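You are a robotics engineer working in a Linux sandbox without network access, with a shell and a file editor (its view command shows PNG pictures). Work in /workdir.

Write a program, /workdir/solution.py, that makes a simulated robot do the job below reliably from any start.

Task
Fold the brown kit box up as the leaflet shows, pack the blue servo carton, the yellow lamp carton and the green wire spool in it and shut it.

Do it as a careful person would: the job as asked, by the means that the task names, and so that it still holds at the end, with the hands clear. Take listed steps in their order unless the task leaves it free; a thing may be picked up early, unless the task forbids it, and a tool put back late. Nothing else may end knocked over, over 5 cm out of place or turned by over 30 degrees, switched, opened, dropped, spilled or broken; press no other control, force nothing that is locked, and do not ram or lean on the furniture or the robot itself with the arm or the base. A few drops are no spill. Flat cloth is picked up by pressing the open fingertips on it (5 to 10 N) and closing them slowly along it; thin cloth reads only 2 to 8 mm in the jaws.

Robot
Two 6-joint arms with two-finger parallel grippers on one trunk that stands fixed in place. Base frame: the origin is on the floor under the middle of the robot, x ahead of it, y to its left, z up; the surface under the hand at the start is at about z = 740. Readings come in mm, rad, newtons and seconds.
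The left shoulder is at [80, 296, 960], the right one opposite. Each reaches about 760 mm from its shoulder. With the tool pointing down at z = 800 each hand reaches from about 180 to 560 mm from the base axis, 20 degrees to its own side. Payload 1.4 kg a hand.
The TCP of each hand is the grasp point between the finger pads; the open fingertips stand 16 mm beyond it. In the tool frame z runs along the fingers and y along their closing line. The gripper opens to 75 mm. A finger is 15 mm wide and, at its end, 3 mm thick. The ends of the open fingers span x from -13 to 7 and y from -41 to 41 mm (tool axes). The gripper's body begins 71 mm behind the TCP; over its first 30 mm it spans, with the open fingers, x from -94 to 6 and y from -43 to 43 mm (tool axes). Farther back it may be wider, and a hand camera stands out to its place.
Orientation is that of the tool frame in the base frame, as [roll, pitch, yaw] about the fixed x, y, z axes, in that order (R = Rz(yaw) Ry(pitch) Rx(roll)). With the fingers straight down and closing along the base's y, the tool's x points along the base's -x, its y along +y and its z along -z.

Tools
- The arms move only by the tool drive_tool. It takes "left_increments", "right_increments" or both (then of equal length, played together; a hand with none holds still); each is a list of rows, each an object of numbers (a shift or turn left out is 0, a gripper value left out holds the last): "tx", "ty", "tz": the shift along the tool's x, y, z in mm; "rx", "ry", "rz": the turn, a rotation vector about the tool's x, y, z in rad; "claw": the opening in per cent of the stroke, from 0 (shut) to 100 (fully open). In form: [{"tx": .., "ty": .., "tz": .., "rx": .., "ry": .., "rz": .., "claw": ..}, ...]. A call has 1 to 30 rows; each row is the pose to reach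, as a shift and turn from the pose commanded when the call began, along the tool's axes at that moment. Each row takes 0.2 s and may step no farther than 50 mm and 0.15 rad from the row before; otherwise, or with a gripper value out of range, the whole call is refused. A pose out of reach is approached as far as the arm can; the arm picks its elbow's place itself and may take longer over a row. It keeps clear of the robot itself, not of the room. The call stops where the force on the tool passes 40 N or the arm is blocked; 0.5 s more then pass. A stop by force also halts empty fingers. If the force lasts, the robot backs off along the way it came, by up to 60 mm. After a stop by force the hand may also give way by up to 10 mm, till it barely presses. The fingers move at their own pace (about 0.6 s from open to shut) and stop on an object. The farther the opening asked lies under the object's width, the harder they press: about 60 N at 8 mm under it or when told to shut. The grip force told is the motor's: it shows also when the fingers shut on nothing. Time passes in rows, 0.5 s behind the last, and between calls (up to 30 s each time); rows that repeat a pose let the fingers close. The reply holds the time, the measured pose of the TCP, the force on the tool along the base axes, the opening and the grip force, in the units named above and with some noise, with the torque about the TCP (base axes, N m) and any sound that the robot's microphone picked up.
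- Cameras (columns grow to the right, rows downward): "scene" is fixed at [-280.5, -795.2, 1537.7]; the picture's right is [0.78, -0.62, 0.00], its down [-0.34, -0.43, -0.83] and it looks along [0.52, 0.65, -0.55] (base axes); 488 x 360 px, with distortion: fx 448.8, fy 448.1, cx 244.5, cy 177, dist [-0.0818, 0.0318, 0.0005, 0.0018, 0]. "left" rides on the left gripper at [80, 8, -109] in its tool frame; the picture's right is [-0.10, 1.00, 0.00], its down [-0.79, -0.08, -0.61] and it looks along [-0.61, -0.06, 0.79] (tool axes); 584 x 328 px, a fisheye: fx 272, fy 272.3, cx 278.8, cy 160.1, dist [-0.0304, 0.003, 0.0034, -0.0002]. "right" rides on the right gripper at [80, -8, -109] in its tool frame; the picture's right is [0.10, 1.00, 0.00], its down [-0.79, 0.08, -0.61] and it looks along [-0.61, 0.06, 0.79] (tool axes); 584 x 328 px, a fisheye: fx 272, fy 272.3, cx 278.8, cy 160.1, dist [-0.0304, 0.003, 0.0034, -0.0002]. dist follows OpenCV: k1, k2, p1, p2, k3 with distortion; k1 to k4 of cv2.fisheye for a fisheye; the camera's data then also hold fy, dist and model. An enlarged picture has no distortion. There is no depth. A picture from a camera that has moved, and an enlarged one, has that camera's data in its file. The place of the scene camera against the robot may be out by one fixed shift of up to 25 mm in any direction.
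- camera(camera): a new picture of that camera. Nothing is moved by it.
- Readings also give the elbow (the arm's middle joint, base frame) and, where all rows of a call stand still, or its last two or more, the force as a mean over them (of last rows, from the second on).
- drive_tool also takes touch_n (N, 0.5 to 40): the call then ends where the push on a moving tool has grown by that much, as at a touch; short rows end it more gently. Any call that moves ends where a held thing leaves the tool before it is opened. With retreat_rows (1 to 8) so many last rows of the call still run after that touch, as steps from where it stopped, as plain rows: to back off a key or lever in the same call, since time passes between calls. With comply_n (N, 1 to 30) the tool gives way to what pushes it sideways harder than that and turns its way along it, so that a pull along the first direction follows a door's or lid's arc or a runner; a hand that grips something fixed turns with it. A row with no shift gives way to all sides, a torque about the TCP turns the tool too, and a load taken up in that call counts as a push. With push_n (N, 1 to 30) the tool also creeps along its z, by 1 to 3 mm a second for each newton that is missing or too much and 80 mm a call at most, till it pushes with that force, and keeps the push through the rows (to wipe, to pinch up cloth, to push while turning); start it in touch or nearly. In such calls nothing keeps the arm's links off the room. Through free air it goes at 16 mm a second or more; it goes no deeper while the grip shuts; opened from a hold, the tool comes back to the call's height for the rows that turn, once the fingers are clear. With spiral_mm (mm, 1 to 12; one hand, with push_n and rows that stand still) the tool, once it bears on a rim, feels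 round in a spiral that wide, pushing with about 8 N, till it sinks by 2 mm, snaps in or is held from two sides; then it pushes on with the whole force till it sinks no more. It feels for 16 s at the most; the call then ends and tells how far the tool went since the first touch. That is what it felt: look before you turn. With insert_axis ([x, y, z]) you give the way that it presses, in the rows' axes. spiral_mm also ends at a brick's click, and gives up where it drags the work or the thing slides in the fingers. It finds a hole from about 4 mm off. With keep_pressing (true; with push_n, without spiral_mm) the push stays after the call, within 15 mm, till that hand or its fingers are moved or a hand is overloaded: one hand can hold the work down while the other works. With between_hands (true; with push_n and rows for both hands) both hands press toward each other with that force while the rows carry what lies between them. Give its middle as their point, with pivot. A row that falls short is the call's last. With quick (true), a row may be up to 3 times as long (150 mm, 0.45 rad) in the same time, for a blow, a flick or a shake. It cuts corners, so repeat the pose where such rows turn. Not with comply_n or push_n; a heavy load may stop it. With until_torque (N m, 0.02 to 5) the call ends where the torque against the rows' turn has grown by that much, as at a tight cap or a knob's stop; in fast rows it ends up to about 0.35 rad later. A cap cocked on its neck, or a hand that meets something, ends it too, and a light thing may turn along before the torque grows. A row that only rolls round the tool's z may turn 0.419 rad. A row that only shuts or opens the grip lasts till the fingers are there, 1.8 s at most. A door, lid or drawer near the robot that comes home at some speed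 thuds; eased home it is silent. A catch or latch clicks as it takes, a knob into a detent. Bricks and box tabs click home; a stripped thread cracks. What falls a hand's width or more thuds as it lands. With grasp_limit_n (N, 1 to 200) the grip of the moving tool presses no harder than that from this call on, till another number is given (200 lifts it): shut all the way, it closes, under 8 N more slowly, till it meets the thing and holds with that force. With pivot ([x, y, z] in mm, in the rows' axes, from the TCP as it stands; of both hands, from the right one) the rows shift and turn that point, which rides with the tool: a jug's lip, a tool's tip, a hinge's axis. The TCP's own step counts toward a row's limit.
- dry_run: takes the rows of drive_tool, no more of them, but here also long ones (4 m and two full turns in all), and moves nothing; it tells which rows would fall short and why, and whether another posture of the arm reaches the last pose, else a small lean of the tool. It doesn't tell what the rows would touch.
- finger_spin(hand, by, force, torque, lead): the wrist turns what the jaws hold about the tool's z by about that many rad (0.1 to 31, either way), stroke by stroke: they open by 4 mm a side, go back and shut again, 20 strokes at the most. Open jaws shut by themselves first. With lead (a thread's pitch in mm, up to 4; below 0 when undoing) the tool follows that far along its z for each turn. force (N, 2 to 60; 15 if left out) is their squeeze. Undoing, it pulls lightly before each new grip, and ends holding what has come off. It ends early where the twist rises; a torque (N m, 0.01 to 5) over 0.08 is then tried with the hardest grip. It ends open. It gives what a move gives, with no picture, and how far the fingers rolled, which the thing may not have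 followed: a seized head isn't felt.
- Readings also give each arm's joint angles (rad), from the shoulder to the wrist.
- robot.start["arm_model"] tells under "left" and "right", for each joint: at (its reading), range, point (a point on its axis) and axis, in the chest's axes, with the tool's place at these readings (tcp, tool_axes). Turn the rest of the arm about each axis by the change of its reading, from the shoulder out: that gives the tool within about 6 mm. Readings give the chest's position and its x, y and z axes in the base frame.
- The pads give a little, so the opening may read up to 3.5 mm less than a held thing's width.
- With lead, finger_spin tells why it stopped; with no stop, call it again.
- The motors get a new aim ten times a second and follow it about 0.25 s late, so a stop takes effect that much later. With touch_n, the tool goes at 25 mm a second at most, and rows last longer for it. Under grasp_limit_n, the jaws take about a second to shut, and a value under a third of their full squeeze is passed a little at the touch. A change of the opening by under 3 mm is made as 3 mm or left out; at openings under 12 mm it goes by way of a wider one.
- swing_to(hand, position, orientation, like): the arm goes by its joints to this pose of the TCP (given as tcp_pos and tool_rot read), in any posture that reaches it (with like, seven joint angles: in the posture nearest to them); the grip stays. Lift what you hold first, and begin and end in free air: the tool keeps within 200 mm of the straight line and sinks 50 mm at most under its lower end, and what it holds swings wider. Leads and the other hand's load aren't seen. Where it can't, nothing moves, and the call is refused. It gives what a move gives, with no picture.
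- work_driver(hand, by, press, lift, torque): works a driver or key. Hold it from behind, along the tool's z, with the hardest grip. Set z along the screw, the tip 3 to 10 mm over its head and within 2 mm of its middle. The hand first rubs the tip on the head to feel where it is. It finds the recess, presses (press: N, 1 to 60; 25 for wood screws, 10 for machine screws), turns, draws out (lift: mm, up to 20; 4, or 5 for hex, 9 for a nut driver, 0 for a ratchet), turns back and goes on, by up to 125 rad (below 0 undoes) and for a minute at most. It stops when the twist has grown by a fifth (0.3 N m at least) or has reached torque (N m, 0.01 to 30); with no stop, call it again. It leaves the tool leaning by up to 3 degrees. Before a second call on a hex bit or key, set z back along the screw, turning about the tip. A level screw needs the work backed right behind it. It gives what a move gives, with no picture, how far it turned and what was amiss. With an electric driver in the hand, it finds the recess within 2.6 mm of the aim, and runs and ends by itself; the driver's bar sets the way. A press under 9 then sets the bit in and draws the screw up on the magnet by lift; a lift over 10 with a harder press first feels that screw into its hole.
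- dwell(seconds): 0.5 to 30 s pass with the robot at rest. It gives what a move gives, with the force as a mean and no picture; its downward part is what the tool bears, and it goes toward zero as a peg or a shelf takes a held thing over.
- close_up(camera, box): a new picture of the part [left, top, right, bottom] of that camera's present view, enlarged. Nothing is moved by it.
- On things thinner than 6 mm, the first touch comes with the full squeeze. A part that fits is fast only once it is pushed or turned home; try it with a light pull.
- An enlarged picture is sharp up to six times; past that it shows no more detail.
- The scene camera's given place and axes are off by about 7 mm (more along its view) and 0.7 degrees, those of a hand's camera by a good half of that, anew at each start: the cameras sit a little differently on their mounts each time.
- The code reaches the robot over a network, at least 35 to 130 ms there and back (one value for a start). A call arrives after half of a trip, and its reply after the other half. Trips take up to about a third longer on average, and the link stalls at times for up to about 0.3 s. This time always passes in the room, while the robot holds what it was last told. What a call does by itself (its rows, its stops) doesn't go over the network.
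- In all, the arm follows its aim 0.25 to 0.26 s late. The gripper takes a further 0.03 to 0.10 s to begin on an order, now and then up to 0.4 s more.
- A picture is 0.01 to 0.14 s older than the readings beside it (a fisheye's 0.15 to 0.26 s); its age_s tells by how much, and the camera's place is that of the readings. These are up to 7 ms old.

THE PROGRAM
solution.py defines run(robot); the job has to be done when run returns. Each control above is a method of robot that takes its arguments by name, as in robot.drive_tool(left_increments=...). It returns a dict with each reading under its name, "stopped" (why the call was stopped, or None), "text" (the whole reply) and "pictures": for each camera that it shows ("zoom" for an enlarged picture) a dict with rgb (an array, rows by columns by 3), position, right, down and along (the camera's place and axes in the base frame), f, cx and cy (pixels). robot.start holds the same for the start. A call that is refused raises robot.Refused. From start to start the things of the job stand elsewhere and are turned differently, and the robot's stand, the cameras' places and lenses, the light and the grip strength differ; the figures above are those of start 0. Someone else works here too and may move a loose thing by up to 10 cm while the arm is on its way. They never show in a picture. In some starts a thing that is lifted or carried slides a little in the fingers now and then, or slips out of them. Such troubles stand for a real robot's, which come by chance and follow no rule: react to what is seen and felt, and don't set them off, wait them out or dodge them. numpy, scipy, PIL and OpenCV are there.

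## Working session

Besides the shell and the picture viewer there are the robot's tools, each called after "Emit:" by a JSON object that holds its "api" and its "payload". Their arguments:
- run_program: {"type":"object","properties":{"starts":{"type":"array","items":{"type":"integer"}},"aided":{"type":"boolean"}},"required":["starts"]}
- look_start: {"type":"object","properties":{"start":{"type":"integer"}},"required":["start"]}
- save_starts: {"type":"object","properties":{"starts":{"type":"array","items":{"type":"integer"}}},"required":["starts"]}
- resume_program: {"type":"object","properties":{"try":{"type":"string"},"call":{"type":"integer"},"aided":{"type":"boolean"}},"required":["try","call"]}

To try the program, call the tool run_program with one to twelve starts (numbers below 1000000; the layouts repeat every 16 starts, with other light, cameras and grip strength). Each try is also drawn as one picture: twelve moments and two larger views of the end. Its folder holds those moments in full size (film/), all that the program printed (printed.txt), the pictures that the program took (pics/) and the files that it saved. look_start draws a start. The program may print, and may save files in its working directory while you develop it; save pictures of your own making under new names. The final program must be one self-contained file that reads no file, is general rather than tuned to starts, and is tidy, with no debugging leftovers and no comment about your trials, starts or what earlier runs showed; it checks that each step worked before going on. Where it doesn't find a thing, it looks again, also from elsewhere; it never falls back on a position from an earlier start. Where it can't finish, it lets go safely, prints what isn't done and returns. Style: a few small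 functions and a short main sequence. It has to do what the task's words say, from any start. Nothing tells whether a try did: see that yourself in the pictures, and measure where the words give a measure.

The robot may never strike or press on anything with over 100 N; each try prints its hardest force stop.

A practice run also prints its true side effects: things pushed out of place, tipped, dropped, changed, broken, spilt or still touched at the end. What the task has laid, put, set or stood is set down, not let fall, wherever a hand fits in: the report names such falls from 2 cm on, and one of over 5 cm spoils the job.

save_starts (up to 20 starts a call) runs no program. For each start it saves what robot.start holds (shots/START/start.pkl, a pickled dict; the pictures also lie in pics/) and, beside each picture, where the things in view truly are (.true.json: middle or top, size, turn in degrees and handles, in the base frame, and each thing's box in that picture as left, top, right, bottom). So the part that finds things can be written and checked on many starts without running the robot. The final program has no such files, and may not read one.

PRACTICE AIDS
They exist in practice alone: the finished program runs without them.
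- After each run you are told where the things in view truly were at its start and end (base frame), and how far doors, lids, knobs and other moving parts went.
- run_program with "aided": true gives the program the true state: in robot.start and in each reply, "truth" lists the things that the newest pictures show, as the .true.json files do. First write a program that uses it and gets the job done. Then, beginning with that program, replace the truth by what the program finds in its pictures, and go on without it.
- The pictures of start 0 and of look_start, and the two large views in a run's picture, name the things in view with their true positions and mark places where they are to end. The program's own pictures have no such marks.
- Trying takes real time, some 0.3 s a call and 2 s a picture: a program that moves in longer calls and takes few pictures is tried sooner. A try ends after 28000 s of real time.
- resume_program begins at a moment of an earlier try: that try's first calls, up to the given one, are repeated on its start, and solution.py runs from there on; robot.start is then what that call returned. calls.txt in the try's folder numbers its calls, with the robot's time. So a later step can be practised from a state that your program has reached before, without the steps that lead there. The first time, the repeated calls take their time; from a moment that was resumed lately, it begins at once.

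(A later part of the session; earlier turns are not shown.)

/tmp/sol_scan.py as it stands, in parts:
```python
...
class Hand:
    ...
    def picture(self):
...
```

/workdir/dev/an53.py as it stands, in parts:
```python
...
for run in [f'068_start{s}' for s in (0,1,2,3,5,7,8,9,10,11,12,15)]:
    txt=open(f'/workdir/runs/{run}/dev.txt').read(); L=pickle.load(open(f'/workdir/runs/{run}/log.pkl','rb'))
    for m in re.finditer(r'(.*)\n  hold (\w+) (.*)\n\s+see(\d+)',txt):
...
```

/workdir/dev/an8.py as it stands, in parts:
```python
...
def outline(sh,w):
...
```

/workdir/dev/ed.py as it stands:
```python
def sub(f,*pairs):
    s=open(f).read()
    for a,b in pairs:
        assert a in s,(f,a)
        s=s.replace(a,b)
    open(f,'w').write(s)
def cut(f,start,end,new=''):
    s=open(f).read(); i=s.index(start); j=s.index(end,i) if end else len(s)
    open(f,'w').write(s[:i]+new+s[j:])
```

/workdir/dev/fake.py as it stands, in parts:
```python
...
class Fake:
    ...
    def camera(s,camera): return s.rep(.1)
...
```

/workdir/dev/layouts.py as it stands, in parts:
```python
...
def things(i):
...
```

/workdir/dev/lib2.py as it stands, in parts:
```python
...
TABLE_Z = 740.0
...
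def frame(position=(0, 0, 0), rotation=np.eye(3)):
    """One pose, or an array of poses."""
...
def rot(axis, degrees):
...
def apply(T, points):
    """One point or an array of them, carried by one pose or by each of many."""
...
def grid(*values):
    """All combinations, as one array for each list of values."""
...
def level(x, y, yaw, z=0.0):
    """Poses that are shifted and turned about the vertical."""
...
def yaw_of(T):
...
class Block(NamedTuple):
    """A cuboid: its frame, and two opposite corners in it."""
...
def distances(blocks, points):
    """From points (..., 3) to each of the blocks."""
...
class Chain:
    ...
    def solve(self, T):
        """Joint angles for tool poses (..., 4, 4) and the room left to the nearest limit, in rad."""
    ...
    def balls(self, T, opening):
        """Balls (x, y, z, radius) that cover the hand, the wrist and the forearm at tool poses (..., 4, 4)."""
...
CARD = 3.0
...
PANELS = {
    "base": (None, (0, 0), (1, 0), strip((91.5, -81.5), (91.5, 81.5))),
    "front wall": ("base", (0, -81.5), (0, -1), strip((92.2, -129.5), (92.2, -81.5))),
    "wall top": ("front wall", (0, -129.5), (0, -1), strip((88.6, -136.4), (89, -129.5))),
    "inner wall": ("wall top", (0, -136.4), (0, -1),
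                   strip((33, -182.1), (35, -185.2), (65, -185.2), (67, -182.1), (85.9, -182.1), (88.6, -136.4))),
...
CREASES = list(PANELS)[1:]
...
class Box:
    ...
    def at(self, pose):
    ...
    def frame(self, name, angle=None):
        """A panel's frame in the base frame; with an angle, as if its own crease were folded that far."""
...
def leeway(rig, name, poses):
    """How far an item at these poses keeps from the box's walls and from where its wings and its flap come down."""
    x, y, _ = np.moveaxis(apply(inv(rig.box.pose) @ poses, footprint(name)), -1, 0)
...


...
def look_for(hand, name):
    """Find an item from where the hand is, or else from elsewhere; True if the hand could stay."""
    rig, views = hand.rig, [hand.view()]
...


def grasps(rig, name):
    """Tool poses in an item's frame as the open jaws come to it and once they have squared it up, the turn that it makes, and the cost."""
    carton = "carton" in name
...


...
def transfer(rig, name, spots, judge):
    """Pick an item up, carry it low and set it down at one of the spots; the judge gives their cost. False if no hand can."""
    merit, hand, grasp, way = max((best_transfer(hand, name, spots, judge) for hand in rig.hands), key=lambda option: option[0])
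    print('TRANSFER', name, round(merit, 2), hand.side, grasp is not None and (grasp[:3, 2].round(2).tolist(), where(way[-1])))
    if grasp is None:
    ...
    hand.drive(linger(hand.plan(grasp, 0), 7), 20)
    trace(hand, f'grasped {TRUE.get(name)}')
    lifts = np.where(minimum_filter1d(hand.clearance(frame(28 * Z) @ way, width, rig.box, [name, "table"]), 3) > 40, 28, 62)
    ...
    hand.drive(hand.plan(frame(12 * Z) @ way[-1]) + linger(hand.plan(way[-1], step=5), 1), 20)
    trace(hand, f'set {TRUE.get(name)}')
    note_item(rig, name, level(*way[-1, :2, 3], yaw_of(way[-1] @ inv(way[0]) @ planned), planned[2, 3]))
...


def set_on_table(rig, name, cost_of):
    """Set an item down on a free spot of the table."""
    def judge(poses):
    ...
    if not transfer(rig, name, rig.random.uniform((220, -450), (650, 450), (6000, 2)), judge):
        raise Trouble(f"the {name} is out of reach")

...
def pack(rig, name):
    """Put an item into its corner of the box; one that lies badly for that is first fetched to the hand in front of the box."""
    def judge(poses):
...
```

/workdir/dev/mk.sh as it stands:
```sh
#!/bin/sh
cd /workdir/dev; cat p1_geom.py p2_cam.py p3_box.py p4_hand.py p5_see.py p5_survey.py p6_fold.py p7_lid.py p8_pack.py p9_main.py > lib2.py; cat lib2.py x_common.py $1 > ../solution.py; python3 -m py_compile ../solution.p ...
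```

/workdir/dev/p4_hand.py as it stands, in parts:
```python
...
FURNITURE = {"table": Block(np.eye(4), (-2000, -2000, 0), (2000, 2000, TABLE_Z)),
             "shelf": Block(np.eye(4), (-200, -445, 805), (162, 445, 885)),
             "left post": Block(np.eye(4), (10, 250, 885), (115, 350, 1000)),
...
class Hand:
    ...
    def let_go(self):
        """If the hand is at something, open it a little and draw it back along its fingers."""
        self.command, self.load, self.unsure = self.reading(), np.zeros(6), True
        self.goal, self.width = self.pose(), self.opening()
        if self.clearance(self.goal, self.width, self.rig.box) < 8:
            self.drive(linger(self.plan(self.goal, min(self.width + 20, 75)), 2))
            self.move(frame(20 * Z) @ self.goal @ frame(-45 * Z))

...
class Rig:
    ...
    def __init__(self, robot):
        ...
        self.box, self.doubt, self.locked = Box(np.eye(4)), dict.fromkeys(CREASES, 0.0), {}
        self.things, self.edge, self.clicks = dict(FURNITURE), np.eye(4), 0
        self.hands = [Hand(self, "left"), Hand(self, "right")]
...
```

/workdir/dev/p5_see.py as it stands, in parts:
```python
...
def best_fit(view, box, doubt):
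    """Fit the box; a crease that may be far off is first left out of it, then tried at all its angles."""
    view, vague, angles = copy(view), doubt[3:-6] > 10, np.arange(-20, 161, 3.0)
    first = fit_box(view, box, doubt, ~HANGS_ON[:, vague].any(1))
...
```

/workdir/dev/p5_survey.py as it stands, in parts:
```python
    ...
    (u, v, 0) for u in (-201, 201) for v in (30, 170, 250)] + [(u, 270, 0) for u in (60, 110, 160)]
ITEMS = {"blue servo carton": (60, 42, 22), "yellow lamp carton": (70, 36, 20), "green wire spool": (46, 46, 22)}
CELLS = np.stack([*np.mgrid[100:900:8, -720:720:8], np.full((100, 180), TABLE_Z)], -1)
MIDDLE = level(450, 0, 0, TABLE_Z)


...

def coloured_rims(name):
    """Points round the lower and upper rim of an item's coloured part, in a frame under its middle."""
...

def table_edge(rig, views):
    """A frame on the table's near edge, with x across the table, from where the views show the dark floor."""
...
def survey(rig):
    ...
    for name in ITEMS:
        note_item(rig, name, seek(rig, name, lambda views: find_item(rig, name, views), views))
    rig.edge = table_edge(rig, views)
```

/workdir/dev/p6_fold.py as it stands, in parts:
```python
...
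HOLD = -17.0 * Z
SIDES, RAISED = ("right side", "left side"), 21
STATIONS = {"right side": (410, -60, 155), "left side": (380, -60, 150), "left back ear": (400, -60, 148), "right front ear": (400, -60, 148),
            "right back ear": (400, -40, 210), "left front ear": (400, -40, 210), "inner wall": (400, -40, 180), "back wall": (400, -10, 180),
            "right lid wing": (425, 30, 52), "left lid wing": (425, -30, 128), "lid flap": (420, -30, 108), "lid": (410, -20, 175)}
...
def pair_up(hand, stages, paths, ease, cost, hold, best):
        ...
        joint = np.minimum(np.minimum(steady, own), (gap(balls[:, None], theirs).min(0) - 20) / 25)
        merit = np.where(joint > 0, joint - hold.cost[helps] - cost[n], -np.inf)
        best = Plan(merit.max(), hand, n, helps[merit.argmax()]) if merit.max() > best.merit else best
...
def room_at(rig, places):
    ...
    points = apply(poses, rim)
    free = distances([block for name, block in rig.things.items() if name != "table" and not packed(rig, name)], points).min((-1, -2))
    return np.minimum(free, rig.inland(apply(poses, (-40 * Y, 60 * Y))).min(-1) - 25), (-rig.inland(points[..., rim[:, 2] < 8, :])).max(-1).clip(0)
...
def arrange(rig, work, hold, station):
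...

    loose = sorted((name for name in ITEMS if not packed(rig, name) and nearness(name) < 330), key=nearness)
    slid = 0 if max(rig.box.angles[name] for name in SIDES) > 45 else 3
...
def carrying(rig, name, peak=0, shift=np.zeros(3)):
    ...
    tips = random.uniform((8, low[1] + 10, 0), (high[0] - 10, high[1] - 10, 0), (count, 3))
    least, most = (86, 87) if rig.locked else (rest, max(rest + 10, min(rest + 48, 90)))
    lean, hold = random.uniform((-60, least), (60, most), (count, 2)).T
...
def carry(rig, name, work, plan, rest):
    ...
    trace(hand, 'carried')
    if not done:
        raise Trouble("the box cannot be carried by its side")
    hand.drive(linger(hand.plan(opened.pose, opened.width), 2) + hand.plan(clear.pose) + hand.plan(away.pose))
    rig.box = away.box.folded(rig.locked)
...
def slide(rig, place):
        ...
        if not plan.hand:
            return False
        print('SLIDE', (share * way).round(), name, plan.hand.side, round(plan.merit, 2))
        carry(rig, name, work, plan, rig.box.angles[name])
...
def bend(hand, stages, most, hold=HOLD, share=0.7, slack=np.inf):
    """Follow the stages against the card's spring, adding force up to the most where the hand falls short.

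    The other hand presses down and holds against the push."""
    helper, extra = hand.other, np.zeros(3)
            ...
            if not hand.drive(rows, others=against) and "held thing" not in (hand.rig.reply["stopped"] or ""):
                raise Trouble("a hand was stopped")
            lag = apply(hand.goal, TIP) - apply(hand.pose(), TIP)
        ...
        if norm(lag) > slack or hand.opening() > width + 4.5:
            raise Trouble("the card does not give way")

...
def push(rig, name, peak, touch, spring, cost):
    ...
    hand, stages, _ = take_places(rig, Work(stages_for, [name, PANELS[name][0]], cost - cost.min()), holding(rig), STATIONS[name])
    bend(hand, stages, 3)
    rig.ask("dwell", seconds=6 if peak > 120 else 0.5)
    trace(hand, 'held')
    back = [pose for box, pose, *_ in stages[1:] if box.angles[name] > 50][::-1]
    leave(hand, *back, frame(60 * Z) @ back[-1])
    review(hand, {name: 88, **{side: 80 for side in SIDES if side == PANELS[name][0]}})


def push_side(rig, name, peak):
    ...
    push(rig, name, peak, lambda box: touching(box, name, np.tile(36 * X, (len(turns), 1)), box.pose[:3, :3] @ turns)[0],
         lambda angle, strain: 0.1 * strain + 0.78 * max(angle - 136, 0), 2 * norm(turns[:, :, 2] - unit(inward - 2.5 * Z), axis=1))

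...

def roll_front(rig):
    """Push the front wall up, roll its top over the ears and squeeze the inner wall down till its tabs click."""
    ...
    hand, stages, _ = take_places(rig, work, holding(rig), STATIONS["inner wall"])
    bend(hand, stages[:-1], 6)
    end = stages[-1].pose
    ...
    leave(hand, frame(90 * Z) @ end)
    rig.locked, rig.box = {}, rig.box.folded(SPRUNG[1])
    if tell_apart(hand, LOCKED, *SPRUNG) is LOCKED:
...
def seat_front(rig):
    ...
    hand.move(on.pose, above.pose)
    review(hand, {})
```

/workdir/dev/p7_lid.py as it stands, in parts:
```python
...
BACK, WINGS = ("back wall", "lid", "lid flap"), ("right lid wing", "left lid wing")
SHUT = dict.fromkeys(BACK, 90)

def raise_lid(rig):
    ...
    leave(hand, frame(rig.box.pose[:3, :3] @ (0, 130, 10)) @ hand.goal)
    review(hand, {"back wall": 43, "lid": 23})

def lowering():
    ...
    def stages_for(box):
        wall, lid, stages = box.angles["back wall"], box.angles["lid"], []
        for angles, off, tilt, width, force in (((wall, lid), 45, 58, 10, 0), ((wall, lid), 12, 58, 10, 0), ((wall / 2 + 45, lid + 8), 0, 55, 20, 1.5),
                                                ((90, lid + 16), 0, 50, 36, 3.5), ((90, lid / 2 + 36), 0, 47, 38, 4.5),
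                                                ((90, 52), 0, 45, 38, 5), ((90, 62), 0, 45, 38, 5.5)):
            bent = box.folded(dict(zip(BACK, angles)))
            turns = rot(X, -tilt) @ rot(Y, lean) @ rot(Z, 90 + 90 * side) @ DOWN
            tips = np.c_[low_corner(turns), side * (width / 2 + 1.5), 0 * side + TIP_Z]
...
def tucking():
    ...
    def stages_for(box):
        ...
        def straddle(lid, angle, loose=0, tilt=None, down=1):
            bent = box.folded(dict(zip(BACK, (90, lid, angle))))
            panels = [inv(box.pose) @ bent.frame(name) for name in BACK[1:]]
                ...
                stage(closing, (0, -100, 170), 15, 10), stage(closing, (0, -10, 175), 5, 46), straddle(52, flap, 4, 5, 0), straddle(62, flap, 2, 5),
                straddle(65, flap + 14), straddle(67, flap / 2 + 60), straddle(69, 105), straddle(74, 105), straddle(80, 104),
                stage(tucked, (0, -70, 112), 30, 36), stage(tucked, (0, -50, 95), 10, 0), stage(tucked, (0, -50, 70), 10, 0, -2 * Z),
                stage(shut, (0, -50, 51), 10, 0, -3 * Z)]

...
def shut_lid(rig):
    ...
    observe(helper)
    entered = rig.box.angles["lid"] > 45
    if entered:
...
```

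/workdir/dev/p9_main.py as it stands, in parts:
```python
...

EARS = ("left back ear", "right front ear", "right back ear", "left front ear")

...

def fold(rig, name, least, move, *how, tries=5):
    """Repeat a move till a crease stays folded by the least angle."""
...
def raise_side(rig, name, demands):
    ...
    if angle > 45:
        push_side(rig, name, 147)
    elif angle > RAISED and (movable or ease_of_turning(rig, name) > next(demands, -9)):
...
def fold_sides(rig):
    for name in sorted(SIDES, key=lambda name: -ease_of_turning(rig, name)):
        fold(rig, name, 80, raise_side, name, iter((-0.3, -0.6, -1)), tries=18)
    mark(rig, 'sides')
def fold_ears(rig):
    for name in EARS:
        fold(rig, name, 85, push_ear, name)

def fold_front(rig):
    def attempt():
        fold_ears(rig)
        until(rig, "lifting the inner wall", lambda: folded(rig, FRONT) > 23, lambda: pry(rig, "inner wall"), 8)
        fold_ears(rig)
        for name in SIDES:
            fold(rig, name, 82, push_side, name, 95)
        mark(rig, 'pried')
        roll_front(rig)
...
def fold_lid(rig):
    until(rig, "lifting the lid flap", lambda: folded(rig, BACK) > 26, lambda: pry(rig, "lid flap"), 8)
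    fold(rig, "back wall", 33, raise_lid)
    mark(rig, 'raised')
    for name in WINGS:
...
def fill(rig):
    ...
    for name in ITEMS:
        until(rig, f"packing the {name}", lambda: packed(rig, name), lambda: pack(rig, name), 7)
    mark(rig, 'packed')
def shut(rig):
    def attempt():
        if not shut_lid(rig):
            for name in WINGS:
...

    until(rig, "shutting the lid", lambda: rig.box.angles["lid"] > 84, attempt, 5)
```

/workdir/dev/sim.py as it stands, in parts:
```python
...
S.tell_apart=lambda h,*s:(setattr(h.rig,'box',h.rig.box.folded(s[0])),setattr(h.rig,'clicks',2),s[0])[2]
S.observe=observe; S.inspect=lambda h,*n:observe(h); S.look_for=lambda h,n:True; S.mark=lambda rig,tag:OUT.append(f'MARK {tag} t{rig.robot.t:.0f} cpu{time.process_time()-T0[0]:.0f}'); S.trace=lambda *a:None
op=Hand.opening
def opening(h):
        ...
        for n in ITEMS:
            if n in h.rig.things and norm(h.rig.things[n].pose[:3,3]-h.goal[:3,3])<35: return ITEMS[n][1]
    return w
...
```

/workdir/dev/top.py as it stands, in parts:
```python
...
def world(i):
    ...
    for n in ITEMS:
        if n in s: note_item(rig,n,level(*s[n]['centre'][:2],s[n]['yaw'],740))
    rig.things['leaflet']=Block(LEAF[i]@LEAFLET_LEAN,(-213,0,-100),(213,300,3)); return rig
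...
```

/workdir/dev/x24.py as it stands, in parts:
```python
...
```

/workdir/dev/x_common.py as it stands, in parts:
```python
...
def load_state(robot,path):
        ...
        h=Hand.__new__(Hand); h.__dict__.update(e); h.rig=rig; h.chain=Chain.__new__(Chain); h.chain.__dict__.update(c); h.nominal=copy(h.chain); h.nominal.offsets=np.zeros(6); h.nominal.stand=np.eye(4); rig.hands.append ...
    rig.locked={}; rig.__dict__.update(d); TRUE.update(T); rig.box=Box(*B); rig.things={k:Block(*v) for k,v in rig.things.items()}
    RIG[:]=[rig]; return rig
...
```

```bash
cd /workdir/dev; for f in p4_hand p5_see p5_survey p6_fold p7_lid p8_pack p9_main; do cp $f.py old_${f}_068.py; done
cat > e2.py <<'EOF'
from ed import *
sub('p4_hand.py',("(162, 445, 885)","(185, 445, 885)"),
('''        """If the hand is at something, open it a little and draw it back along its fingers."""''','''        """If the hand is low enough to be at something, open it a little and draw it back along its fingers."""'''),
("if self.clearance(self.goal, self.width, self.rig.box) < 8:","if self.goal[2, 3] < TABLE_Z + 170:"),
("self.move(frame(20 * Z) @ self.goal @ frame(-45 * Z))","self.move(frame(25 * Z) @ self.goal @ frame(-65 * Z))"),
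("self.things, self.edge, self.clicks = dict(FURNITURE), np.eye(4), 0","self.things, self.edge, self.clicks, self.packed = dict(FURNITURE), np.eye(4), 0, set()"))
sub('p5_see.py',("np.arange(-20, 161, 3.0)","np.arange(-54, 109, 3.0)"))
sub('p6_fold.py',
("merit = np.where(joint > 0, joint - hold.cost[helps] - cost[n], -np.inf)","merit = np.where(joint > 0, joint - (1 - steady) / 4 - hold.cost[helps] - cost[n], -np.inf)"),
('name != "table" and not packed(rig, name)]','name not in ("table", *rig.packed)]'),
("if not packed(rig, name) and nearness","if name not in rig.packed and nearness"),
("least, most = (86, 87) if rig.locked else (rest, max(rest + 10, min(rest + 48, 90)))","least, most = (87, 89) if rig.locked else (min(rest, 89), min(rest + 48, 91))"),
('''    if not done:
        raise Trouble("the box cannot''','''    if not done:
        rig.doubt[name] = UNSEEN
        raise Trouble("the box cannot'''),
('''where the hand falls short.

    The other''','''where the hand falls short; False if it gets stuck.

    The other'''),
('''                raise Trouble("a hand was stopped")''','''                return False'''),
('''            raise Trouble("the card does not give way")''','''            return False
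    return True'''),
('''    bend(hand, stages, 3)
    rig.ask("dwell", seconds=6 if peak > 120 else 0.5)
    trace(hand, 'held')
    back = [pose for box, pose, *_ in stages[1:] if box.angles[name] > 50][::-1]
    leave(hand, *back, frame(60 * Z) @ back[-1])
    review(hand, {name: 88, **{side: 80 for side in SIDES if side == PANELS[name][0]}})
''','''    back = [pose for box, pose, *_ in stages[1:] if box.angles[name] > 50][::-1] if bend(hand, stages, 3) else [hand.goal]
    rig.ask("dwell", seconds=6 if peak > 120 else 0.5)
    trace(hand, 'held')
    leave(hand, *back, frame(60 * Z) @ back[-1])
    ears = {ear: -35 for ear in EARS if PANELS[ear][0] == name and rig.box.angles[ear] < 20}
    review(hand, {**{side: 88 for side in SIDES if side == PANELS[name][0]}, name: 90, **ears})
'''),
('''SIDES, RAISED = ("right side", "left side"), 21
''','''SIDES, RAISED = ("right side", "left side"), 21
EARS = ("left back ear", "right front ear", "right back ear", "left front ear")
'''),
("0.1 * strain + 0.78 * max(angle - 136, 0)","0.1 * strain + 0.78 * max(angle - 136, 0)"),
('''    review(hand, {})
''','''    review(hand, {name: rig.box.angles[name] for name in EARS if "back" in name})
'''))
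cut('p6_fold.py',"    bend(hand, stages[:-1], 6)","    rig.locked, rig.box = {}",'''    if bend(hand, stages[:len(RAISE) + 2], 6) and bend(hand, stages[len(RAISE) + 2:-1], 9):
        squeeze(hand, stages[-1].pose)
    hand.drive(linger(hand.plan(hand.goal, max(hand.opening() + 8, 30)), 2))
    leave(hand, frame(90 * Z) @ hand.goal)
''')
sub('p6_fold.py',("def roll_front(rig):",'''def squeeze(hand, pose):
    """Pinch the inner wall to the front wall, then ease the grip while pressing down, till the tabs click."""
    for lower in range(4):
        hand.drive(linger(hand.plan(frame(-lower * Z) @ pose, 0), 8))
        trace(hand, f'squeezed')
        if hand.opening() < 11:
            break
        hand.drive(linger(hand.plan(frame(-(lower + 1) * Z) @ pose, hand.opening() + 12), 3))
    for grip, down in ((13, 18), (10, 20), (8, 18), (6, 12)):
        if not hand.rig.clicks:
            hand.drive(linger(hand.plan(pose, 0, -down * Z, TIP), 10), grip)
            trace(hand, f'eased {grip}')


def roll_front(rig):'''))
sub('p7_lid.py',
('''review(hand, {"back wall": 43, "lid": 23})''','''review(hand, {"back wall": 40, "lid": 23, **{name: 88 for name in EARS if "back" in name}})'''),
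('''bent = box.folded(dict(zip(BACK, angles)))
            turns = rot(X, -tilt)''','''bent = box.folded({"back wall": angles[0], "lid": max(angles[1], lid)})
            turns = rot(X, -tilt)'''),
("((wall / 2 + 45, lid + 8), 0, 55, 20, 1.5)","((wall / 2 + 45, lid * 0.75 + 13), 0, 55, 20, 1.5)"),
("((90, lid + 16), 0, 50, 36, 3.5), ((90, lid / 2 + 36), 0, 47, 38, 4.5)","((90, lid / 2 + 26), 0, 50, 36, 3.5), ((90, lid / 4 + 41), 0, 47, 38, 4.5)"),
("bent = box.folded(dict(zip(BACK, (90, lid, angle))))","bent = box.folded(dict(zip(BACK, (90, max(lid, min(box.angles[\"lid\"], 77)), angle))))"),
("straddle(67, flap / 2 + 60), straddle(69, 105), straddle(74, 105), straddle(80, 104)","straddle(66, flap / 2 + 64), straddle(68, 116), straddle(73, 116), straddle(80, 112)"),
("(0, -50, 70), 10, 0, -2 * Z)","(0, -50, 70), 10, 0, -Z)"),("(0, -50, 51), 10, 0, -3 * Z)","(0, -50, 51), 10, 0, -1.5 * Z)"),
("SHUT = dict.fromkeys(BACK, 90)","SHUT, STUCK, AJAR = (dict(zip(BACK, angles)) for angles in ((90, 90, 90), (87, 80, 88), (50, 45, 55)))"))
cut('p7_lid.py','    entered = rig.box',None,'''    entered, home = rig.box.angles["lid"] > 45, False
    if entered:
        helper.move(tuck[2].pose, width=tuck[2].width)
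        if bend(helper, tuck[3:-4], 4, behind, 1, 16) and bend(helper, tuck[-4:], 6, behind, 1, 12):
            rig.ask("dwell", seconds=4)
            home = apply(helper.pose(), TIP)[2] < TABLE_Z + 59
        trace(helper, f'pressed {home}')
    hand.move(hand.goal, hand.goal @ frame(-60 * Z))
    helper.move(frame(10 * Z) @ helper.goal @ frame(-60 * Z), width=helper.width + 10)
    state = tell_apart(helper, SHUT if home else STUCK, AJAR)
    if state is SHUT:
        rig.locked = rig.locked | SHUT
    else:
        review(helper, state)
    return entered
''')
# main
cut('p9_main.py','EARS = (','def fold(rig','''def recover(hand, closely):
    """Both hands let go, and one looks at the box afresh; if wanted, also at each crease that is in doubt."""
    rig = hand.rig
    for each in rig.hands:
        each.let_go()
    rig.doubt = {name: max(doubt, 8) for name, doubt in rig.doubt.items()}
    inspect(hand, *(name for name in CREASES if closely and rig.doubt[name] > 10 and name not in rig.locked))


def until(rig, goal, done, move, tries):
    """Repeat a move till the goal is seen to be reached, and recover from the troubles on the way."""
    troubles, recovered = 0, 0
    while troubles < 5:
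        try:
            if recovered < troubles:
                recover(rig.hands[troubles % 2], troubles == recovered + 1)
                recovered = troubles
            if done():
                return
            if not tries:
                break
            tries -= 1
            move()
        except (Trouble, rig.robot.Refused) as trouble:
            troubles += 1
            print('TROUBLE', trouble)
    raise Trouble(goal)


''')
sub('p9_main.py',("push_side(rig, name, 147)","push_side(rig, name, 155)"),("fold(rig, name, 80, raise_side","fold(rig, name, 86, raise_side"),
('''    for name in EARS:
        fold(rig, name, 85, push_ear, name)''','''    """Fold the ears that can be got at."""
    for name in EARS:
        if "back" in name or rig.box.angles["front wall"] < 25:
            fold(rig, name, 85, push_ear, name)'''),
("fold(rig, name, 82, push_side, name, 95)","fold(rig, name, 86, push_side, name, 95)"),
('''    until(rig, "lifting the lid flap", lambda: folded(rig, BACK) > 26, lambda: pry(rig, "lid flap"), 8)
    fold(rig, "back wall", 33, raise_lid)
''','''    def attempt():
        fold_ears(rig)
        until(rig, "lifting the lid flap", lambda: folded(rig, BACK) > 26, lambda: pry(rig, "lid flap"), 8)
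        raise_lid(rig)

    until(rig, "raising the back wall", lambda: rig.box.angles["back wall"] > 31, attempt, 4)
'''),
("lambda: packed(rig, name), lambda: pack(rig, name), 7)","lambda: name in rig.packed, lambda: pack(rig, name), 10)"),
('''        if not shut_lid(rig):''','''        fold(rig, "lid flap", 40, twist, "lid flap", 108)
        if not shut_lid(rig):'''),
('''lambda: rig.box.angles["lid"] > 84''','''lambda: "lid" in rig.locked'''))
# items
cut('p5_survey.py','def coloured_rims','def table_edge','''def outline(name, size, share=1.0):
    """Points round an item's foot, in a frame under its middle; a share narrows the spool."""
    ring = rot(Z, np.arange(0, 360, 9)) @ X
    return (share * ring if "spool" in name else np.clip(1.5 * ring, -1, 1)) * size / 2


def patch_reach(view, colour, point):
    """How far the patch of a colour round a point reaches in all directions, or nan where an arm or the picture's rim cuts it off."""
    _, labels = cv2.connectedComponents(cv2.dilate(view.colours[colour].astype(np.uint8), np.ones((5, 5), np.uint8)))
    near = view.read(labels, point + np.c_[(*grid(*[np.arange(-36, 37, 3)] * 2), np.zeros(625))])
    pixels = np.argwhere(np.isin(labels, np.flatnonzero(np.bincount(near, near > 0) > 20)) & view.colours[colour])[:, ::-1]
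    if len(pixels) < 60:
        return np.full(WAYS.shape[1], np.nan)
    x, y = pixels[(pixels @ WAYS).argmax(0)].T
    return np.where(cv2.erode(view.clear, np.ones((3, 3), np.uint8))[y, x], (pixels @ WAYS).max(0), np.nan)


def fit_item(rig, name, size, spot, patches):
    """The misfit in mm and the place of an item of this size near a spot, from views with the reach of its patch."""
    foot = outline(name, size, 0.83)[(0 if "spool" in name else 5)::(2 if "spool" in name else 10)]
    rims = np.vstack([foot + Z, foot + size * Z])

    def misfit(poses):
        return np.mean([scale * np.nanmean(abs((view.pixels(apply(poses, rims)) @ WAYS).max(-2) - reach), -1) for scale, view, reach in patches], 0)

    pose = search(rig, lambda poses: -misfit(poses), level(*spot[:2], 0, TABLE_Z + CARD / 2), (30, 30, 90), 1000)
    return misfit(pose) + (size[2] != ITEMS[name][2]), Block(pose, -size * (0.5, 0.5, 0), size * (0.5, 0.5, 1))


def find_item(rig, name, views):
    """An item as it lies, flat or on its side; None where the views do not show it."""
    colour, cells = name.split()[0], CELLS + 12 * Z
    votes = sum(view.read(view.colours[colour], cells) for view in views) / (sum(view.shows(cells) for view in views) + 0.2 * len(views))
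    votes, sizes = cv2.blur(votes, (7, 7)), np.array(ITEMS[name])[[[0, 1, 2], [0, 2, 1]]][:1 + ("carton" in name)]
    for _ in range(3):
        spot = cells.reshape(-1, 3)[votes.argmax()]
        votes[norm(cells - spot, axis=-1) < 90] = 0
        patches = [(norm(view.camera[:3, 3] - spot) / view.picture["f"], view, patch_reach(view, colour, spot)) for view in views]
        patches = sorted((patch for patch in patches if np.isnan(patch[2]).sum() < 9), key=lambda patch: patch[0] + np.isnan(patch[2]).mean())[:2]
        if patches:
            misfit, block = min((fit_item(rig, name, size, spot, patches) for size in sizes), key=lambda fit: fit[0])
            print('item', name, len(patches), where(block.pose), block.high[2], misfit.round(1), np.isnan(patches[0][2]).sum(), TRUE.get(name))
            if misfit < 4.5:
                return block
    return None


''')
sub('p5_survey.py',("note_item(rig, name, seek(rig, name, lambda views: find_item(rig, name, views), views))","rig.things[name] = seek(rig, name, lambda views: find_item(rig, name, views), views)"),
("MIDDLE = level(450, 0, 0, TABLE_Z)","MIDDLE = level(450, 0, 0, TABLE_Z)\nWAYS = (rot(Z, np.arange(0, 360, 15)) @ X)[:, :2].T"))
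EOF
python3 e2.py
cat > p8_pack.py <<'EOF'


# ---------------------------------------------------------------- the items

SLOTS = {"blue servo carton": (-42, 40, 0), "yellow lamp carton": (38, 38, 0), "green wire spool": (0, -26, 0)}
LIFT, HOVER = 62 * Z, frame(-80 * Z)


def size_of(rig, name):
    return rig.things[name].high - rig.things[name].low


def leeway(rig, name, poses):
    """How far an item at these poses keeps from the box's walls and from where its wings and its flap come down."""
    x, y, _ = np.moveaxis(apply(inv(rig.box.pose) @ poses, outline(name, size_of(rig, name))), -1, 0)
    return np.minimum(83 - abs(x), np.minimum(y + 64, 77 - y)).min(-1)


def look_for(hand, name):
    """Find an item from where the hand is, or else from elsewhere; True if the hand could stay."""
    rig, views = hand.rig, [hand.view()]
    log_view(hand, views[0], None)
    rig.things[name] = seek(rig, name, lambda views: find_item(rig, name, views[-1:]), views)
    return len(views) == 1


def offset_of(name, seen, planned):
    """The shift and the turn from one place of an item to another; endless if it is not seen or lies on another face."""
    if seen is None or seen.high[2] != planned.high[2]:
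        return np.full(3, np.inf), 0
    return (seen.pose - planned.pose)[:3, 3], ((yaw_of(seen.pose) - yaw_of(planned.pose) + 90) % 180 - 90) * ("carton" in name)


def grasps(rig, name):
    """Tool poses in an item's frame as the open jaws come to it and once they have squared it up, the turn that it makes, and the cost."""
    carton, (length, _, height) = "carton" in name, size_of(rig, name)
    skew, tilt, lean, along = rig.random.uniform(-1, 1, (4, 9000)) ** 3 * [[36 if carton else 0], [46], [14 if carton else 6], [carton * (length / 2 - 14)]]
    skew = skew if carton else rig.random.uniform(-180, 180, len(tilt))
    middle = frame(np.c_[along, 0 * along, height / 2 - 1 + abs(tilt) / 15 + abs(lean) / 3])
    square = frame(rotation=rot(Y, tilt) @ rot(Z, rig.random.choice((0, 180), len(tilt))) @ DOWN) @ frame((1, 0, -10))
    cost = abs(tilt) / 60 + abs(lean) / 25 + carton * abs(skew) / 30 + abs(along) / 30
    return middle @ frame(rotation=rot(Z, skew) @ rot(X, lean)) @ square, middle @ square, skew, cost


def best_transfer(hand, name, spots, judge):
    """The merit, the grasp and the item's and the tool's poses along the table by which a hand best takes an item to one of the spots."""
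    rig, start, size = hand.rig, hand.rig.things[name].pose, size_of(hand.rig, name)
    taken, held, skew, cost = grasps(rig, name)
    picks = [Stage(rig.box, start @ taken @ back, min(size[1] + 28, 74)) for back in (HOVER, np.eye(4))]
    found, ease = hand.shortlist(picks, [name, "table", "base"], cost)
    if not len(found):
        return -np.inf, hand, None
    k = rig.random.integers(len(found), size=len(spots))
    n, turn = found[k], rig.random.uniform(-150, 150, len(spots))
    first = np.c_[np.tile(start[:2, 3], (len(n), 1)), yaw_of(start) + skew[n]]
    way = level(*np.moveaxis(np.linspace(first, np.c_[spots, first[:, 2] + turn], 7), -1, 0), start[2, 3])
    others = [block for other, block in rig.things.items() if other in ITEMS and other != name]
    crowded = (15 - distances(others, apply(way[-1], outline(name, size))).min((-1, -2))).clip(0)
    cost = judge(way[-1]) + cost[n] + 1 - ease[k] + abs(turn) / 500 + np.where(crowded < 9, crowded / 10, np.inf)
    n, way, cost = n[cost < np.inf], way[:, cost < np.inf], cost[cost < np.inf]
    stages = [Stage(rig.box, frame(LIFT) @ poses @ held[n], size[1]) for poses in way]
    stages += [Stage(rig.box, way[-1] @ held[n] @ back, size[1] + 14) for back in (np.eye(4), HOVER)]
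    found, ease = hand.shortlist(stages, [name, "table", "base"], cost)
    if not len(found):
        return -np.inf, hand, None
    return ease[0] - cost[found[0]], hand, (taken[n[found[0]]], held[n[found[0]]], way[:, found[0]])


def pick(hand, name, grasp):
    """Grip an item, after a look from above and one with the jaws round it; False if it no longer lies as planned."""
    rig, planned, width = hand.rig, hand.rig.things[name], size_of(hand.rig, name)[1]
    hand.other.park()
    hand.travel(planned.pose @ grasp @ HOVER, 75)
    stayed = look_for(hand, name)
    shift, turn = offset_of(name, rig.things[name], planned)
    if not stayed or norm(shift) > 15 or abs(turn) > 12:
        return False
    pose = frame(shift) @ planned.pose @ level(0, 0, turn) @ grasp
    if hand.drive(hand.plan(pose @ frame(-40 * Z), min(width + 28, 74)) + hand.plan(pose, step=10)):
        view = hand.view()
        log_view(hand, view, None)
        shift, turn = offset_of(name, find_item(rig, name, [view]), rig.things[name])
        print('  close', shift, round(turn), (hand.pose() - pose)[:3, 3])
        if norm(shift) < 12 and abs(turn) < 15 and (hand.pose() - pose)[2, 3] < 7:
            hand.drive(linger(hand.plan(pose, 0), 7), 20)
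            trace(hand, f'grasped {TRUE.get(name)}')
            if -7 < hand.opening() - width < 10:
                return True
    hand.drive(linger(hand.plan(hand.goal, min(width + 28, 74)), 2) + hand.plan(pose @ HOVER))
    look_for(hand, name)
    return False


def transfer(rig, name, spots, judge):
    """Pick an item up, carry it low and set it down at one of the spots; the judge gives their cost. False if no hand can."""
    merit, hand, plan = max((best_transfer(hand, name, spots, judge) for hand in rig.hands), key=lambda option: option[0])
    print('TRANSFER', name, round(merit, 2), hand.side, plan and (plan[0][:3, [2, 3]].T.round(2).tolist(), where(plan[2][-1])))
    if plan and pick(hand, name, plan[0]):
        way, width = plan[2] @ plan[1], size_of(rig, name)[1]
        low = minimum_filter1d(hand.clearance(frame(0.45 * LIFT) @ way, width, rig.box, [name, "table"]), 3) > 40
        lifts = frame(np.outer(np.where(low, 0.45, 1), LIFT))
        carried = hand.drive([row for pose in (lifts[0] @ hand.goal, *lifts @ way, frame(14 * Z) @ way[-1]) for row in hand.plan(pose)], 20)
        if carried or hand.opening() > width - 7:
            set_down(hand, name, way[-1] if carried else way[0], plan[1])
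        else:
            hand.let_go()
            look_for(hand, name)
    return bool(plan)


def set_down(hand, name, pose, grasp):
    """Lower a held item to the tool's pose, let it go and look where it lies; it is packed if that is well inside the box."""
    rig, width = hand.rig, size_of(hand.rig, name)[1]
    if norm((hand.goal - pose)[:2, 3]) > 10:
        hand.move(frame(LIFT) @ pose, frame(14 * Z) @ pose, grip=20)
    hand.drive(linger(hand.plan(pose, step=5), 1), 20)
    trace(hand, f'set {TRUE.get(name)}')
    held, rig.things[name] = hand.opening() > width - 7, rig.things[name]._replace(pose=pose @ inv(grasp))
    hand.drive(linger(hand.plan(pose, max(hand.opening(), width) + 12), 2) + hand.plan(pose @ HOVER) + hand.plan(hand.goal, 75))
    observe(hand)
    look_for(hand, name)
    if held and leeway(rig, name, rig.things[name].pose) > 0:
        rig.packed.add(name)


def set_on_table(rig, name, cost_of):
    """Set an item down on a free spot of the table."""
    def judge(poses):
        points = poses[:, :3, 3]
        blocks = [block for other, block in {**rig.things, **rig.box.blocks()}.items() if other not in (name, "table")]
        free = np.minimum(distances(blocks, points + 10 * Z).min(-1), rig.inland(points) + 15)
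        return np.where(free > 65, cost_of(points[:, :2]) + (100 - free).clip(0) / 100, np.inf)

    if not transfer(rig, name, rig.random.uniform((220, -450), (650, 450), (6000, 2)), judge):
        raise Trouble(f"the {name} is out of reach")


def put_aside(rig, name, station):
    set_on_table(rig, name, lambda spots: (380 - np.minimum(norm(spots - station[:2], axis=1), norm(spots - rig.box.pose[:2, 3], axis=1))).clip(0) / 100)


def pack(rig, name):
    """Put an item into its corner of the box; one that lies badly for that is first fetched to the hand in front of the box."""
    def judge(poses):
        room, later = leeway(rig, name, poses), [slot for other, slot in slots.items() if other not in (name, *rig.packed)]
        spare = distances([Block(pose, *rig.things[name][1:]) for pose in poses], np.array([*later, 1e4 * X]))
        return np.where(room > 6, (12 - room).clip(0) / 15 + (46 - spare).clip(0).sum(0) / 8, np.inf)

    slots = {item: apply(rig.box.pose, slot) for item, slot in SLOTS.items()}
    packer = min((hand.chain.base for hand in rig.hands), key=lambda base: base @ rig.box.pose[:2, 1])
    if not transfer(rig, name, slots[name][:2] + rig.random.normal(0, 17, (6000, 2)), judge):
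        set_on_table(rig, name, lambda spots: abs(norm(spots - packer, axis=1) - 380) / 100)
EOF
./mk.sh x24.py; grep -n "packed(rig\|note_item\|coloured_rims\|footprint" p*.py
```

```text
(no output)
```

```bash
cd /workdir/dev; cat > e2.py <<'EOF'
from ed import *
sub('p5_survey.py',('''outline(name, size, 0.83)[(0 if "spool" in name else 5)::(2 if "spool" in name else 10)]''','outline(name, size, 0.83)'))
sub('p8_pack.py',('''    skew, tilt, lean, along = rig.random.uniform(-1, 1, (4, 9000)) ** 3 * [[36 if carton else 0], [46], [14 if carton else 6], [carton * (length / 2 - 14)]]
    skew = skew if carton else rig.random.uniform(-180, 180, len(tilt))
''','''    shares = rig.random.normal(0, np.linspace(0.2, 1.2, 9000), (4, 9000)).clip(-1, 1)
    skew, tilt, lean, along = shares * np.array([36, 46, 14, length / 2 - 14] if carton else [0, 46, 6, 0])[:, None]
    skew = skew if carton else rig.random.uniform(-180, 180, len(skew))
'''))
sub('top.py',("note_item(rig,n,level(*s[n]['centre'][:2],s[n]['yaw'],740))","rig.things[n]=Block(level(*s[n]['centre'][:2],s[n]['yaw'],741.5),-np.array(ITEMS[n])*(.5,.5,0),np.array(ITEMS[n])*(.5,.5,1))"))
sub('sim.py',("S.look_for=lambda h,n:True;","S.look_for=lambda h,n:True; S.find_item=lambda rig,n,v:rig.things[n]; Hand.view=lambda h:None; S.log_view=lambda *a:None;"),("and norm(h.rig.things[n].pose[:3,3]-h.goal[:3,3])<35: return ITEMS[n][1]","and norm(h.rig.things[n].pose[:3,3]-h.goal[:3,3])<45: HELD[0]=n\n        if HELD[0]: return ITEMS[HELD[0]][1]\n    elif w>1: HELD[0]=None"),("op=Hand.opening","op=Hand.opening; HELD=[None]"))
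sub('x_common.py',("rig.locked={}; rig.__dict__.update(d);","rig.locked={}; rig.packed=set(); rig.__dict__.update(d);"),("rig.things={k:Block(*v) for k,v in rig.things.items()}","rig.things={k:Block(v[0],np.array(v[1]),np.array(v[2])) for k,v in rig.things.items()}"))
EOF
python3 e2.py; ./mk.sh x24.py; export OMP_NUM_THREADS=1
cat > t43.py <<'EOF'
from sim import *
for i in range(16):
    rig=setup(i); s=''
    for n in ITEMS:
        taken,held,skew,cost=grasps(rig,n); st=rig.things[n].pose; best=[]
        for h in rig.hands:
            picks=[Stage(rig.box,st@taken@b,min(ITEMS[n][1]+28,74)) for b in (HOVER,np.eye(4))]
            f,e=h.shortlist(picks,[n,'table','base'],cost)
            if len(f): best.append((e[0]-cost[f[0]],len(f),skew[f[0]]))
        s+=f' {n[0]}:'+('%.1f/%d/%.0f'%max(best) if best else 'NONE')
    print(i,s,flush=True)
EOF
python3 t43.py
cat > t44.py <<'EOF'
from vw import *
import re
S.print=lambda *a:print('   ',*a)
for run in sys.argv[1:]:
    L=entries(run); txt=open(f'/workdir/runs/{run}/dev.txt').read(); t=txt[txt.index('TRANSFER'):]
    rig=Rig(Fake(0))
    for m in re.finditer(r'TRANSFER (\w+ \w+ \w+)|see(\d+) nothing\n(item .*)?',t):
        if m[1]: name=m[1]; continue
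        print(run,m[2],m[3]); find_item(rig,name,[view_of(L[int(m[2])])])
EOF
python3 t44.py 068_start0 068_start15 068_start5 | cut -c1-140 | head -90
```

```text
0  b:0.9/200/0 y:0.8/200/0 g:0.0/132/26
1  b:0.9/200/1 y:0.4/200/-3 g:-0.2/69/112
2  b:0.9/200/-0 y:0.6/181/-1 g:1.0/200/-126
3  b:0.6/200/0 y:0.6/200/-1 g:1.0/200/-135
4  b:0.5/200/0 y:-0.3/266/-3 g:1.0/200/149
5  b:0.9/200/0 y:0.9/200/-0 g:0.7/187/-118
6  b:0.6/199/0 y:0.9/200/-0 g:1.0/172/-135
7  b:0.8/200/-0 y:0.7/196/-2 g:-0.4/27/41
8  b:0.4/179/-0 y:0.9/200/-0 g:1.0/200/-126
9  b:0.9/200/-0 y:0.2/193/-3 g:0.6/200/-176
10  b:0.9/200/-1 y:0.4/164/0 g:1.0/200/-126
11  b:0.9/200/0 y:0.8/200/1 g:0.1/143/-81
12  b:-0.2/246/-6 y:0.6/200/-0 g:1.0/200/-135
13  b:0.9/200/0 y:0.3/199/0 g:1.0/161/-135
14  b:0.5/200/0 y:NONE g:0.3/180/-5
15  b:-0.9/106/10 y:0.9/200/-0 g:1.0/200/-159
068_start0 97 item blue servo carton 1 (380,302,332) 0.7
    item blue servo carton 1 (380,303,332) 22.0 0.6 0 None
068_start0 98 item blue servo carton 1 (429,-60,282) 0.6
    item blue servo carton 1 (429,-61,283) 22.0 0.8 0 None
068_start0 99 item yellow lamp carton 1 (523,271,15) 0.6
    item yellow lamp carton 1 (523,271,16) 20.0 0.6 0 None
068_start0 100 item yellow lamp carton 1 (497,288,18) 2.7
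    item yellow lamp carton 1 (489,286,19) 36.0 1.9 5 None
068_start0 101 item yellow lamp carton 1 (497,288,20) 2.9
    item yellow lamp carton 1 (490,286,20) 36.0 1.6 0 None
068_start0 102 item yellow lamp carton 1 (498,287,10) 3.0
    item yellow lamp carton 1 (491,285,18) 36.0 1.6 0 None
068_start0 103 item yellow lamp carton 1 (498,288,14) 3.0
    item yellow lamp carton 1 (492,285,17) 36.0 2.0 0 None
068_start0 104 item yellow lamp carton 1 (498,292,19) 3.2
    item yellow lamp carton 1 (492,289,15) 36.0 1.4 0 None
068_start0 105 item yellow lamp carton 1 (497,293,14) 2.8
    item yellow lamp carton 1 (491,291,15) 36.0 1.7 0 None
068_start0 106 item yellow lamp carton 1 (500,296,5) 2.8
    item yellow lamp carton 1 (492,293,6) 36.0 1.5 0 None
068_start0 107 item yellow lamp carton 1 (497,296,1) 2.6
    item yellow lamp carton 1 (491,294,6) 36.0 1.8 0 None
068_start0 108 item yellow lamp carton 1 (499,296,345) 2.7
    item yellow lamp carton 1 (492,296,353) 36.0 2.2 0 None
068_start0 109 item yellow lamp carton 1 (498,298,349) 2.7
    item yellow lamp carton 1 (491,296,353) 36.0 2.8 0 None
068_start0 110 item yellow lamp carton 1 (499,301,347) 2.7
    item yellow lamp carton 1 (491,300,352) 36.0 2.4 0 None
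068_start0 111 item yellow lamp carton 1 (498,301,348) 2.4
    item yellow lamp carton 1 (492,299,352) 36.0 1.7 0 None
068_start0 112 item yellow lamp carton 1 (501,302,341) 2.5
    item yellow lamp carton 1 (493,303,347) 36.0 1.5 0 None
068_start15 98 item blue servo carton 1 (696,234,295) 0.4
    item blue servo carton 1 (694,234,295) 22.0 0.6 5 None
068_start15 99 item blue servo carton 1 (695,234,296) 0.8
    item blue servo carton 1 (694,233,297) 22.0 0.6 0 None
068_start15 100 item blue servo carton 1 (697,234,295) 0.4
    item blue servo carton 1 (694,236,297) 22.0 0.5 4 None
068_start15 101 item blue servo carton 1 (697,235,296) 0.4
    item blue servo carton 1 (693,237,297) 22.0 0.5 5 None
068_start15 102 item blue servo carton 1 (696,233,296) 0.4
068_start15 103 item blue servo carton 1 (695,235,296) 0.6
    item blue servo carton 1 (694,234,297) 22.0 0.5 5 None
068_start15 104 item blue servo carton 1 (696,234,295) 0.6
    item blue servo carton 1 (694,236,297) 22.0 0.5 4 None
068_start5 119 item blue servo carton 1 (324,202,318) 0.7
    item blue servo carton 1 (324,202,318) 22.0 0.8 0 None
068_start5 120 item blue servo carton 1 (445,-43,58) 1.1
    item blue servo carton 1 (444,-44,58) 22.0 1.3 0 None
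068_start5 121 item yellow lamp carton 1 (432,219,332) 0.9
    item yellow lamp carton 1 (432,219,332) 20.0 0.7 0 None
068_start5 122 item yellow lamp carton 1 (389,-52,3) 3.7
    item yellow lamp carton 1 (388,-51,5) 20.0 4.5 0 None
    item yellow lamp carton 1 (385,-52,346) 36.0 6.2 0 None
068_start5 123 item green wire spool 1 (547,125,316) 0.2
    item green wire spool 1 (547,125,74) 22.0 0.2 0 None
068_start5 124 item green wire spool 1 (407,2,55) 0.7
    item green wire spool 1 (408,2,287) 22.0 0.8 0 None
```

```bash
cd /workdir/dev; export OMP_NUM_THREADS=1; sed -i 's/if misfit < 4.5:/if misfit < 5.5:/' p5_survey.py; cat > t45.py <<'EOF'
from sim import *
rig=setup(14); n='yellow lamp carton'; st=rig.things[n].pose; h=rig.hands[0]
print(st[:3,3],yaw_of(st),h.chain.base,[norm(st[:2,3]-k.chain.base) for k in rig.hands],np.degrees(np.arctan2(*(st[:2,3]-h.chain.base)[::-1])))
for t in (0,10,20,30,40,46,55):
    r=np.arange(400,800,2.); P=np.c_[h.chain.base[0]+r,h.chain.base[1]+0*r,0*r+755]
    T=h.pointing(P,t,0); q,room=h.chain.solve(T); print(t,r[room>0].max(),r[room>0.05].max(),r[room>-0.1].max())
taken,held,skew,cost=grasps(rig,n); q,room=h.chain.solve(st@taken); k=room.argmax(); print(room[k],skew[k],taken[k].round(2),(room>0).sum())
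if (room>0).any(): print(h.clearance(st@taken[room>0],64,rig.box,[n,'table','base']))
print({k:(b.pose[:2,3].round(),yaw_of(b.pose).round()) for k,b in rig.things.items()})
cv2.imwrite('/workdir/v/a.png',cv2.resize(drig(rig,14),None,fx=2,fy=2))
EOF
python3 t45.py; ls /workdir/shots | tr '\n' ' '
```

```text
[733.  261.  741.5] 97.99999999987861 [ 60.2 299.9] [np.float64(673.9628640689338), np.float64(876.1973739654783)] -3.307832838189506
0 486.0 482.0 490.0
10 528.0 524.0 532.0
20 570.0 566.0 574.0
30 612.0 608.0 616.0
40 652.0 648.0 656.0
46 674.0 670.0 678.0
55 702.0 698.0 706.0
0.05874722008230526 36.0 [[ 0.7  0.6 -0.5 21.4]
 [ 0.3 -0.8 -0.6  5.9]
 [-0.7  0.2 -0.7 22.8]
 [ 0.   0.   0.   1. ]] 16
[-10.4  -2.1  -3.5  -3.8  -9.3  -2.8  -3.5  -9.7  -2.5  -1.6  -4.9  -3.4  -2.6  -5.6  -1.6  -4.9]
{'table': (array([0., 0.]), np.float64(0.0)), 'shelf': (array([0., 0.]), np.float64(0.0)), 'left post': (array([0., 0.]), np.float64(0.0)), 'right post': (array([0., 0.]), np.float64(0.0)), 'blue servo carton': (array([598., 291.]), np.float64(156.0)), 'yellow lamp carton': (array([733., 261.]), np.float64(98.0)), 'green wire spool': (array([669., 389.]), np.float64(15.0)), 'leaflet': (array([660., -42.]), np.float64(-102.0))}
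0 1 10 11 12 13 14 15 2 3 4 5 6 7 8 9 
```

```bash
cd /workdir/dev; export OMP_NUM_THREADS=1; ./mk.sh x24.py; cat > t45.py <<'EOF'
from sim import *
rig=setup(14); n='yellow lamp carton'; st=rig.things[n].pose; h=rig.hands[0]
del rig.things['blue servo carton']
taken,held,skew,cost=grasps(rig,n); q,room=h.chain.solve(st@taken); ok=room>0
B=h.chain.balls(st@taken[ok],64)
for name,b in rig.things.items():
    if name!=n: d=distances([b],B[...,:3])[...,0]-B[...,3]; print(name,d[:,10:].min(1).round(),d[:,10:].argmin(1)+10)
print(room[ok].round(2)); print(np.degrees(np.arccos(-taken[ok][:,2,2])).round()); print(skew[ok].round(), taken[ok][:,0,3].round())
EOF
python3 t45.py
```

```text
table [10. 14. 10. 10. 10.  9. 10. 10. 10. 10. 10. 10. 10.  9. 10. 10.] [31 31 31 31 31 31 31 31 31 31 31 31 31 31 31 31]
shelf [43. 45. 46. 46. 44. 43. 46. 43. 44. 42. 47. 46. 44. 46. 42. 47.] [42 42 42 42 42 42 42 42 42 42 42 42 42 42 42 42]
left post [23. 22. 22. 22. 22. 23. 22. 22. 23. 23. 22. 22. 23. 22. 23. 22.] [42 42 42 42 42 42 42 42 42 42 42 42 42 42 42 42]
right post [514. 512. 508. 509. 514. 506. 508. 514. 506. 504. 512. 508. 506. 513. 504. 512.] [42 42 42 42 42 42 42 42 42 42 42 42 42 42 42 42]
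green wire spool [-10.  -2.  -4.  -4.  -9.  -3.  -4. -10.  -3.  -2.  -5.  -3.  -3.  -6.  -2.  -5.] [31 31 31 31 31 31 31 31 31 31 31 31 31 31 31 31]
leaflet [82. 75. 62. 64. 81. 55. 62. 81. 54. 49. 74. 61. 55. 78. 49. 74.] [16 16 16 16 16 16 16 16 16 16 16 16 16 16 16 16]
[0.  0.  0.  0.1 0.  0.  0.  0.  0.  0.  0.1 0.  0.  0.1 0.  0.1]
[48. 46. 48. 48. 48. 48. 48. 48. 48. 48. 48. 48. 48. 48. 48. 48.]
[33. 36. 36. 36. 33. 36. 36. 33. 36. 36. 36. 36. 36. 36. 36. 36.] [ 27.  26.   5.   8.  27.  -5.   5.  27.  -6. -16.  21.   4.  -4.  27. -16.  21.]
```

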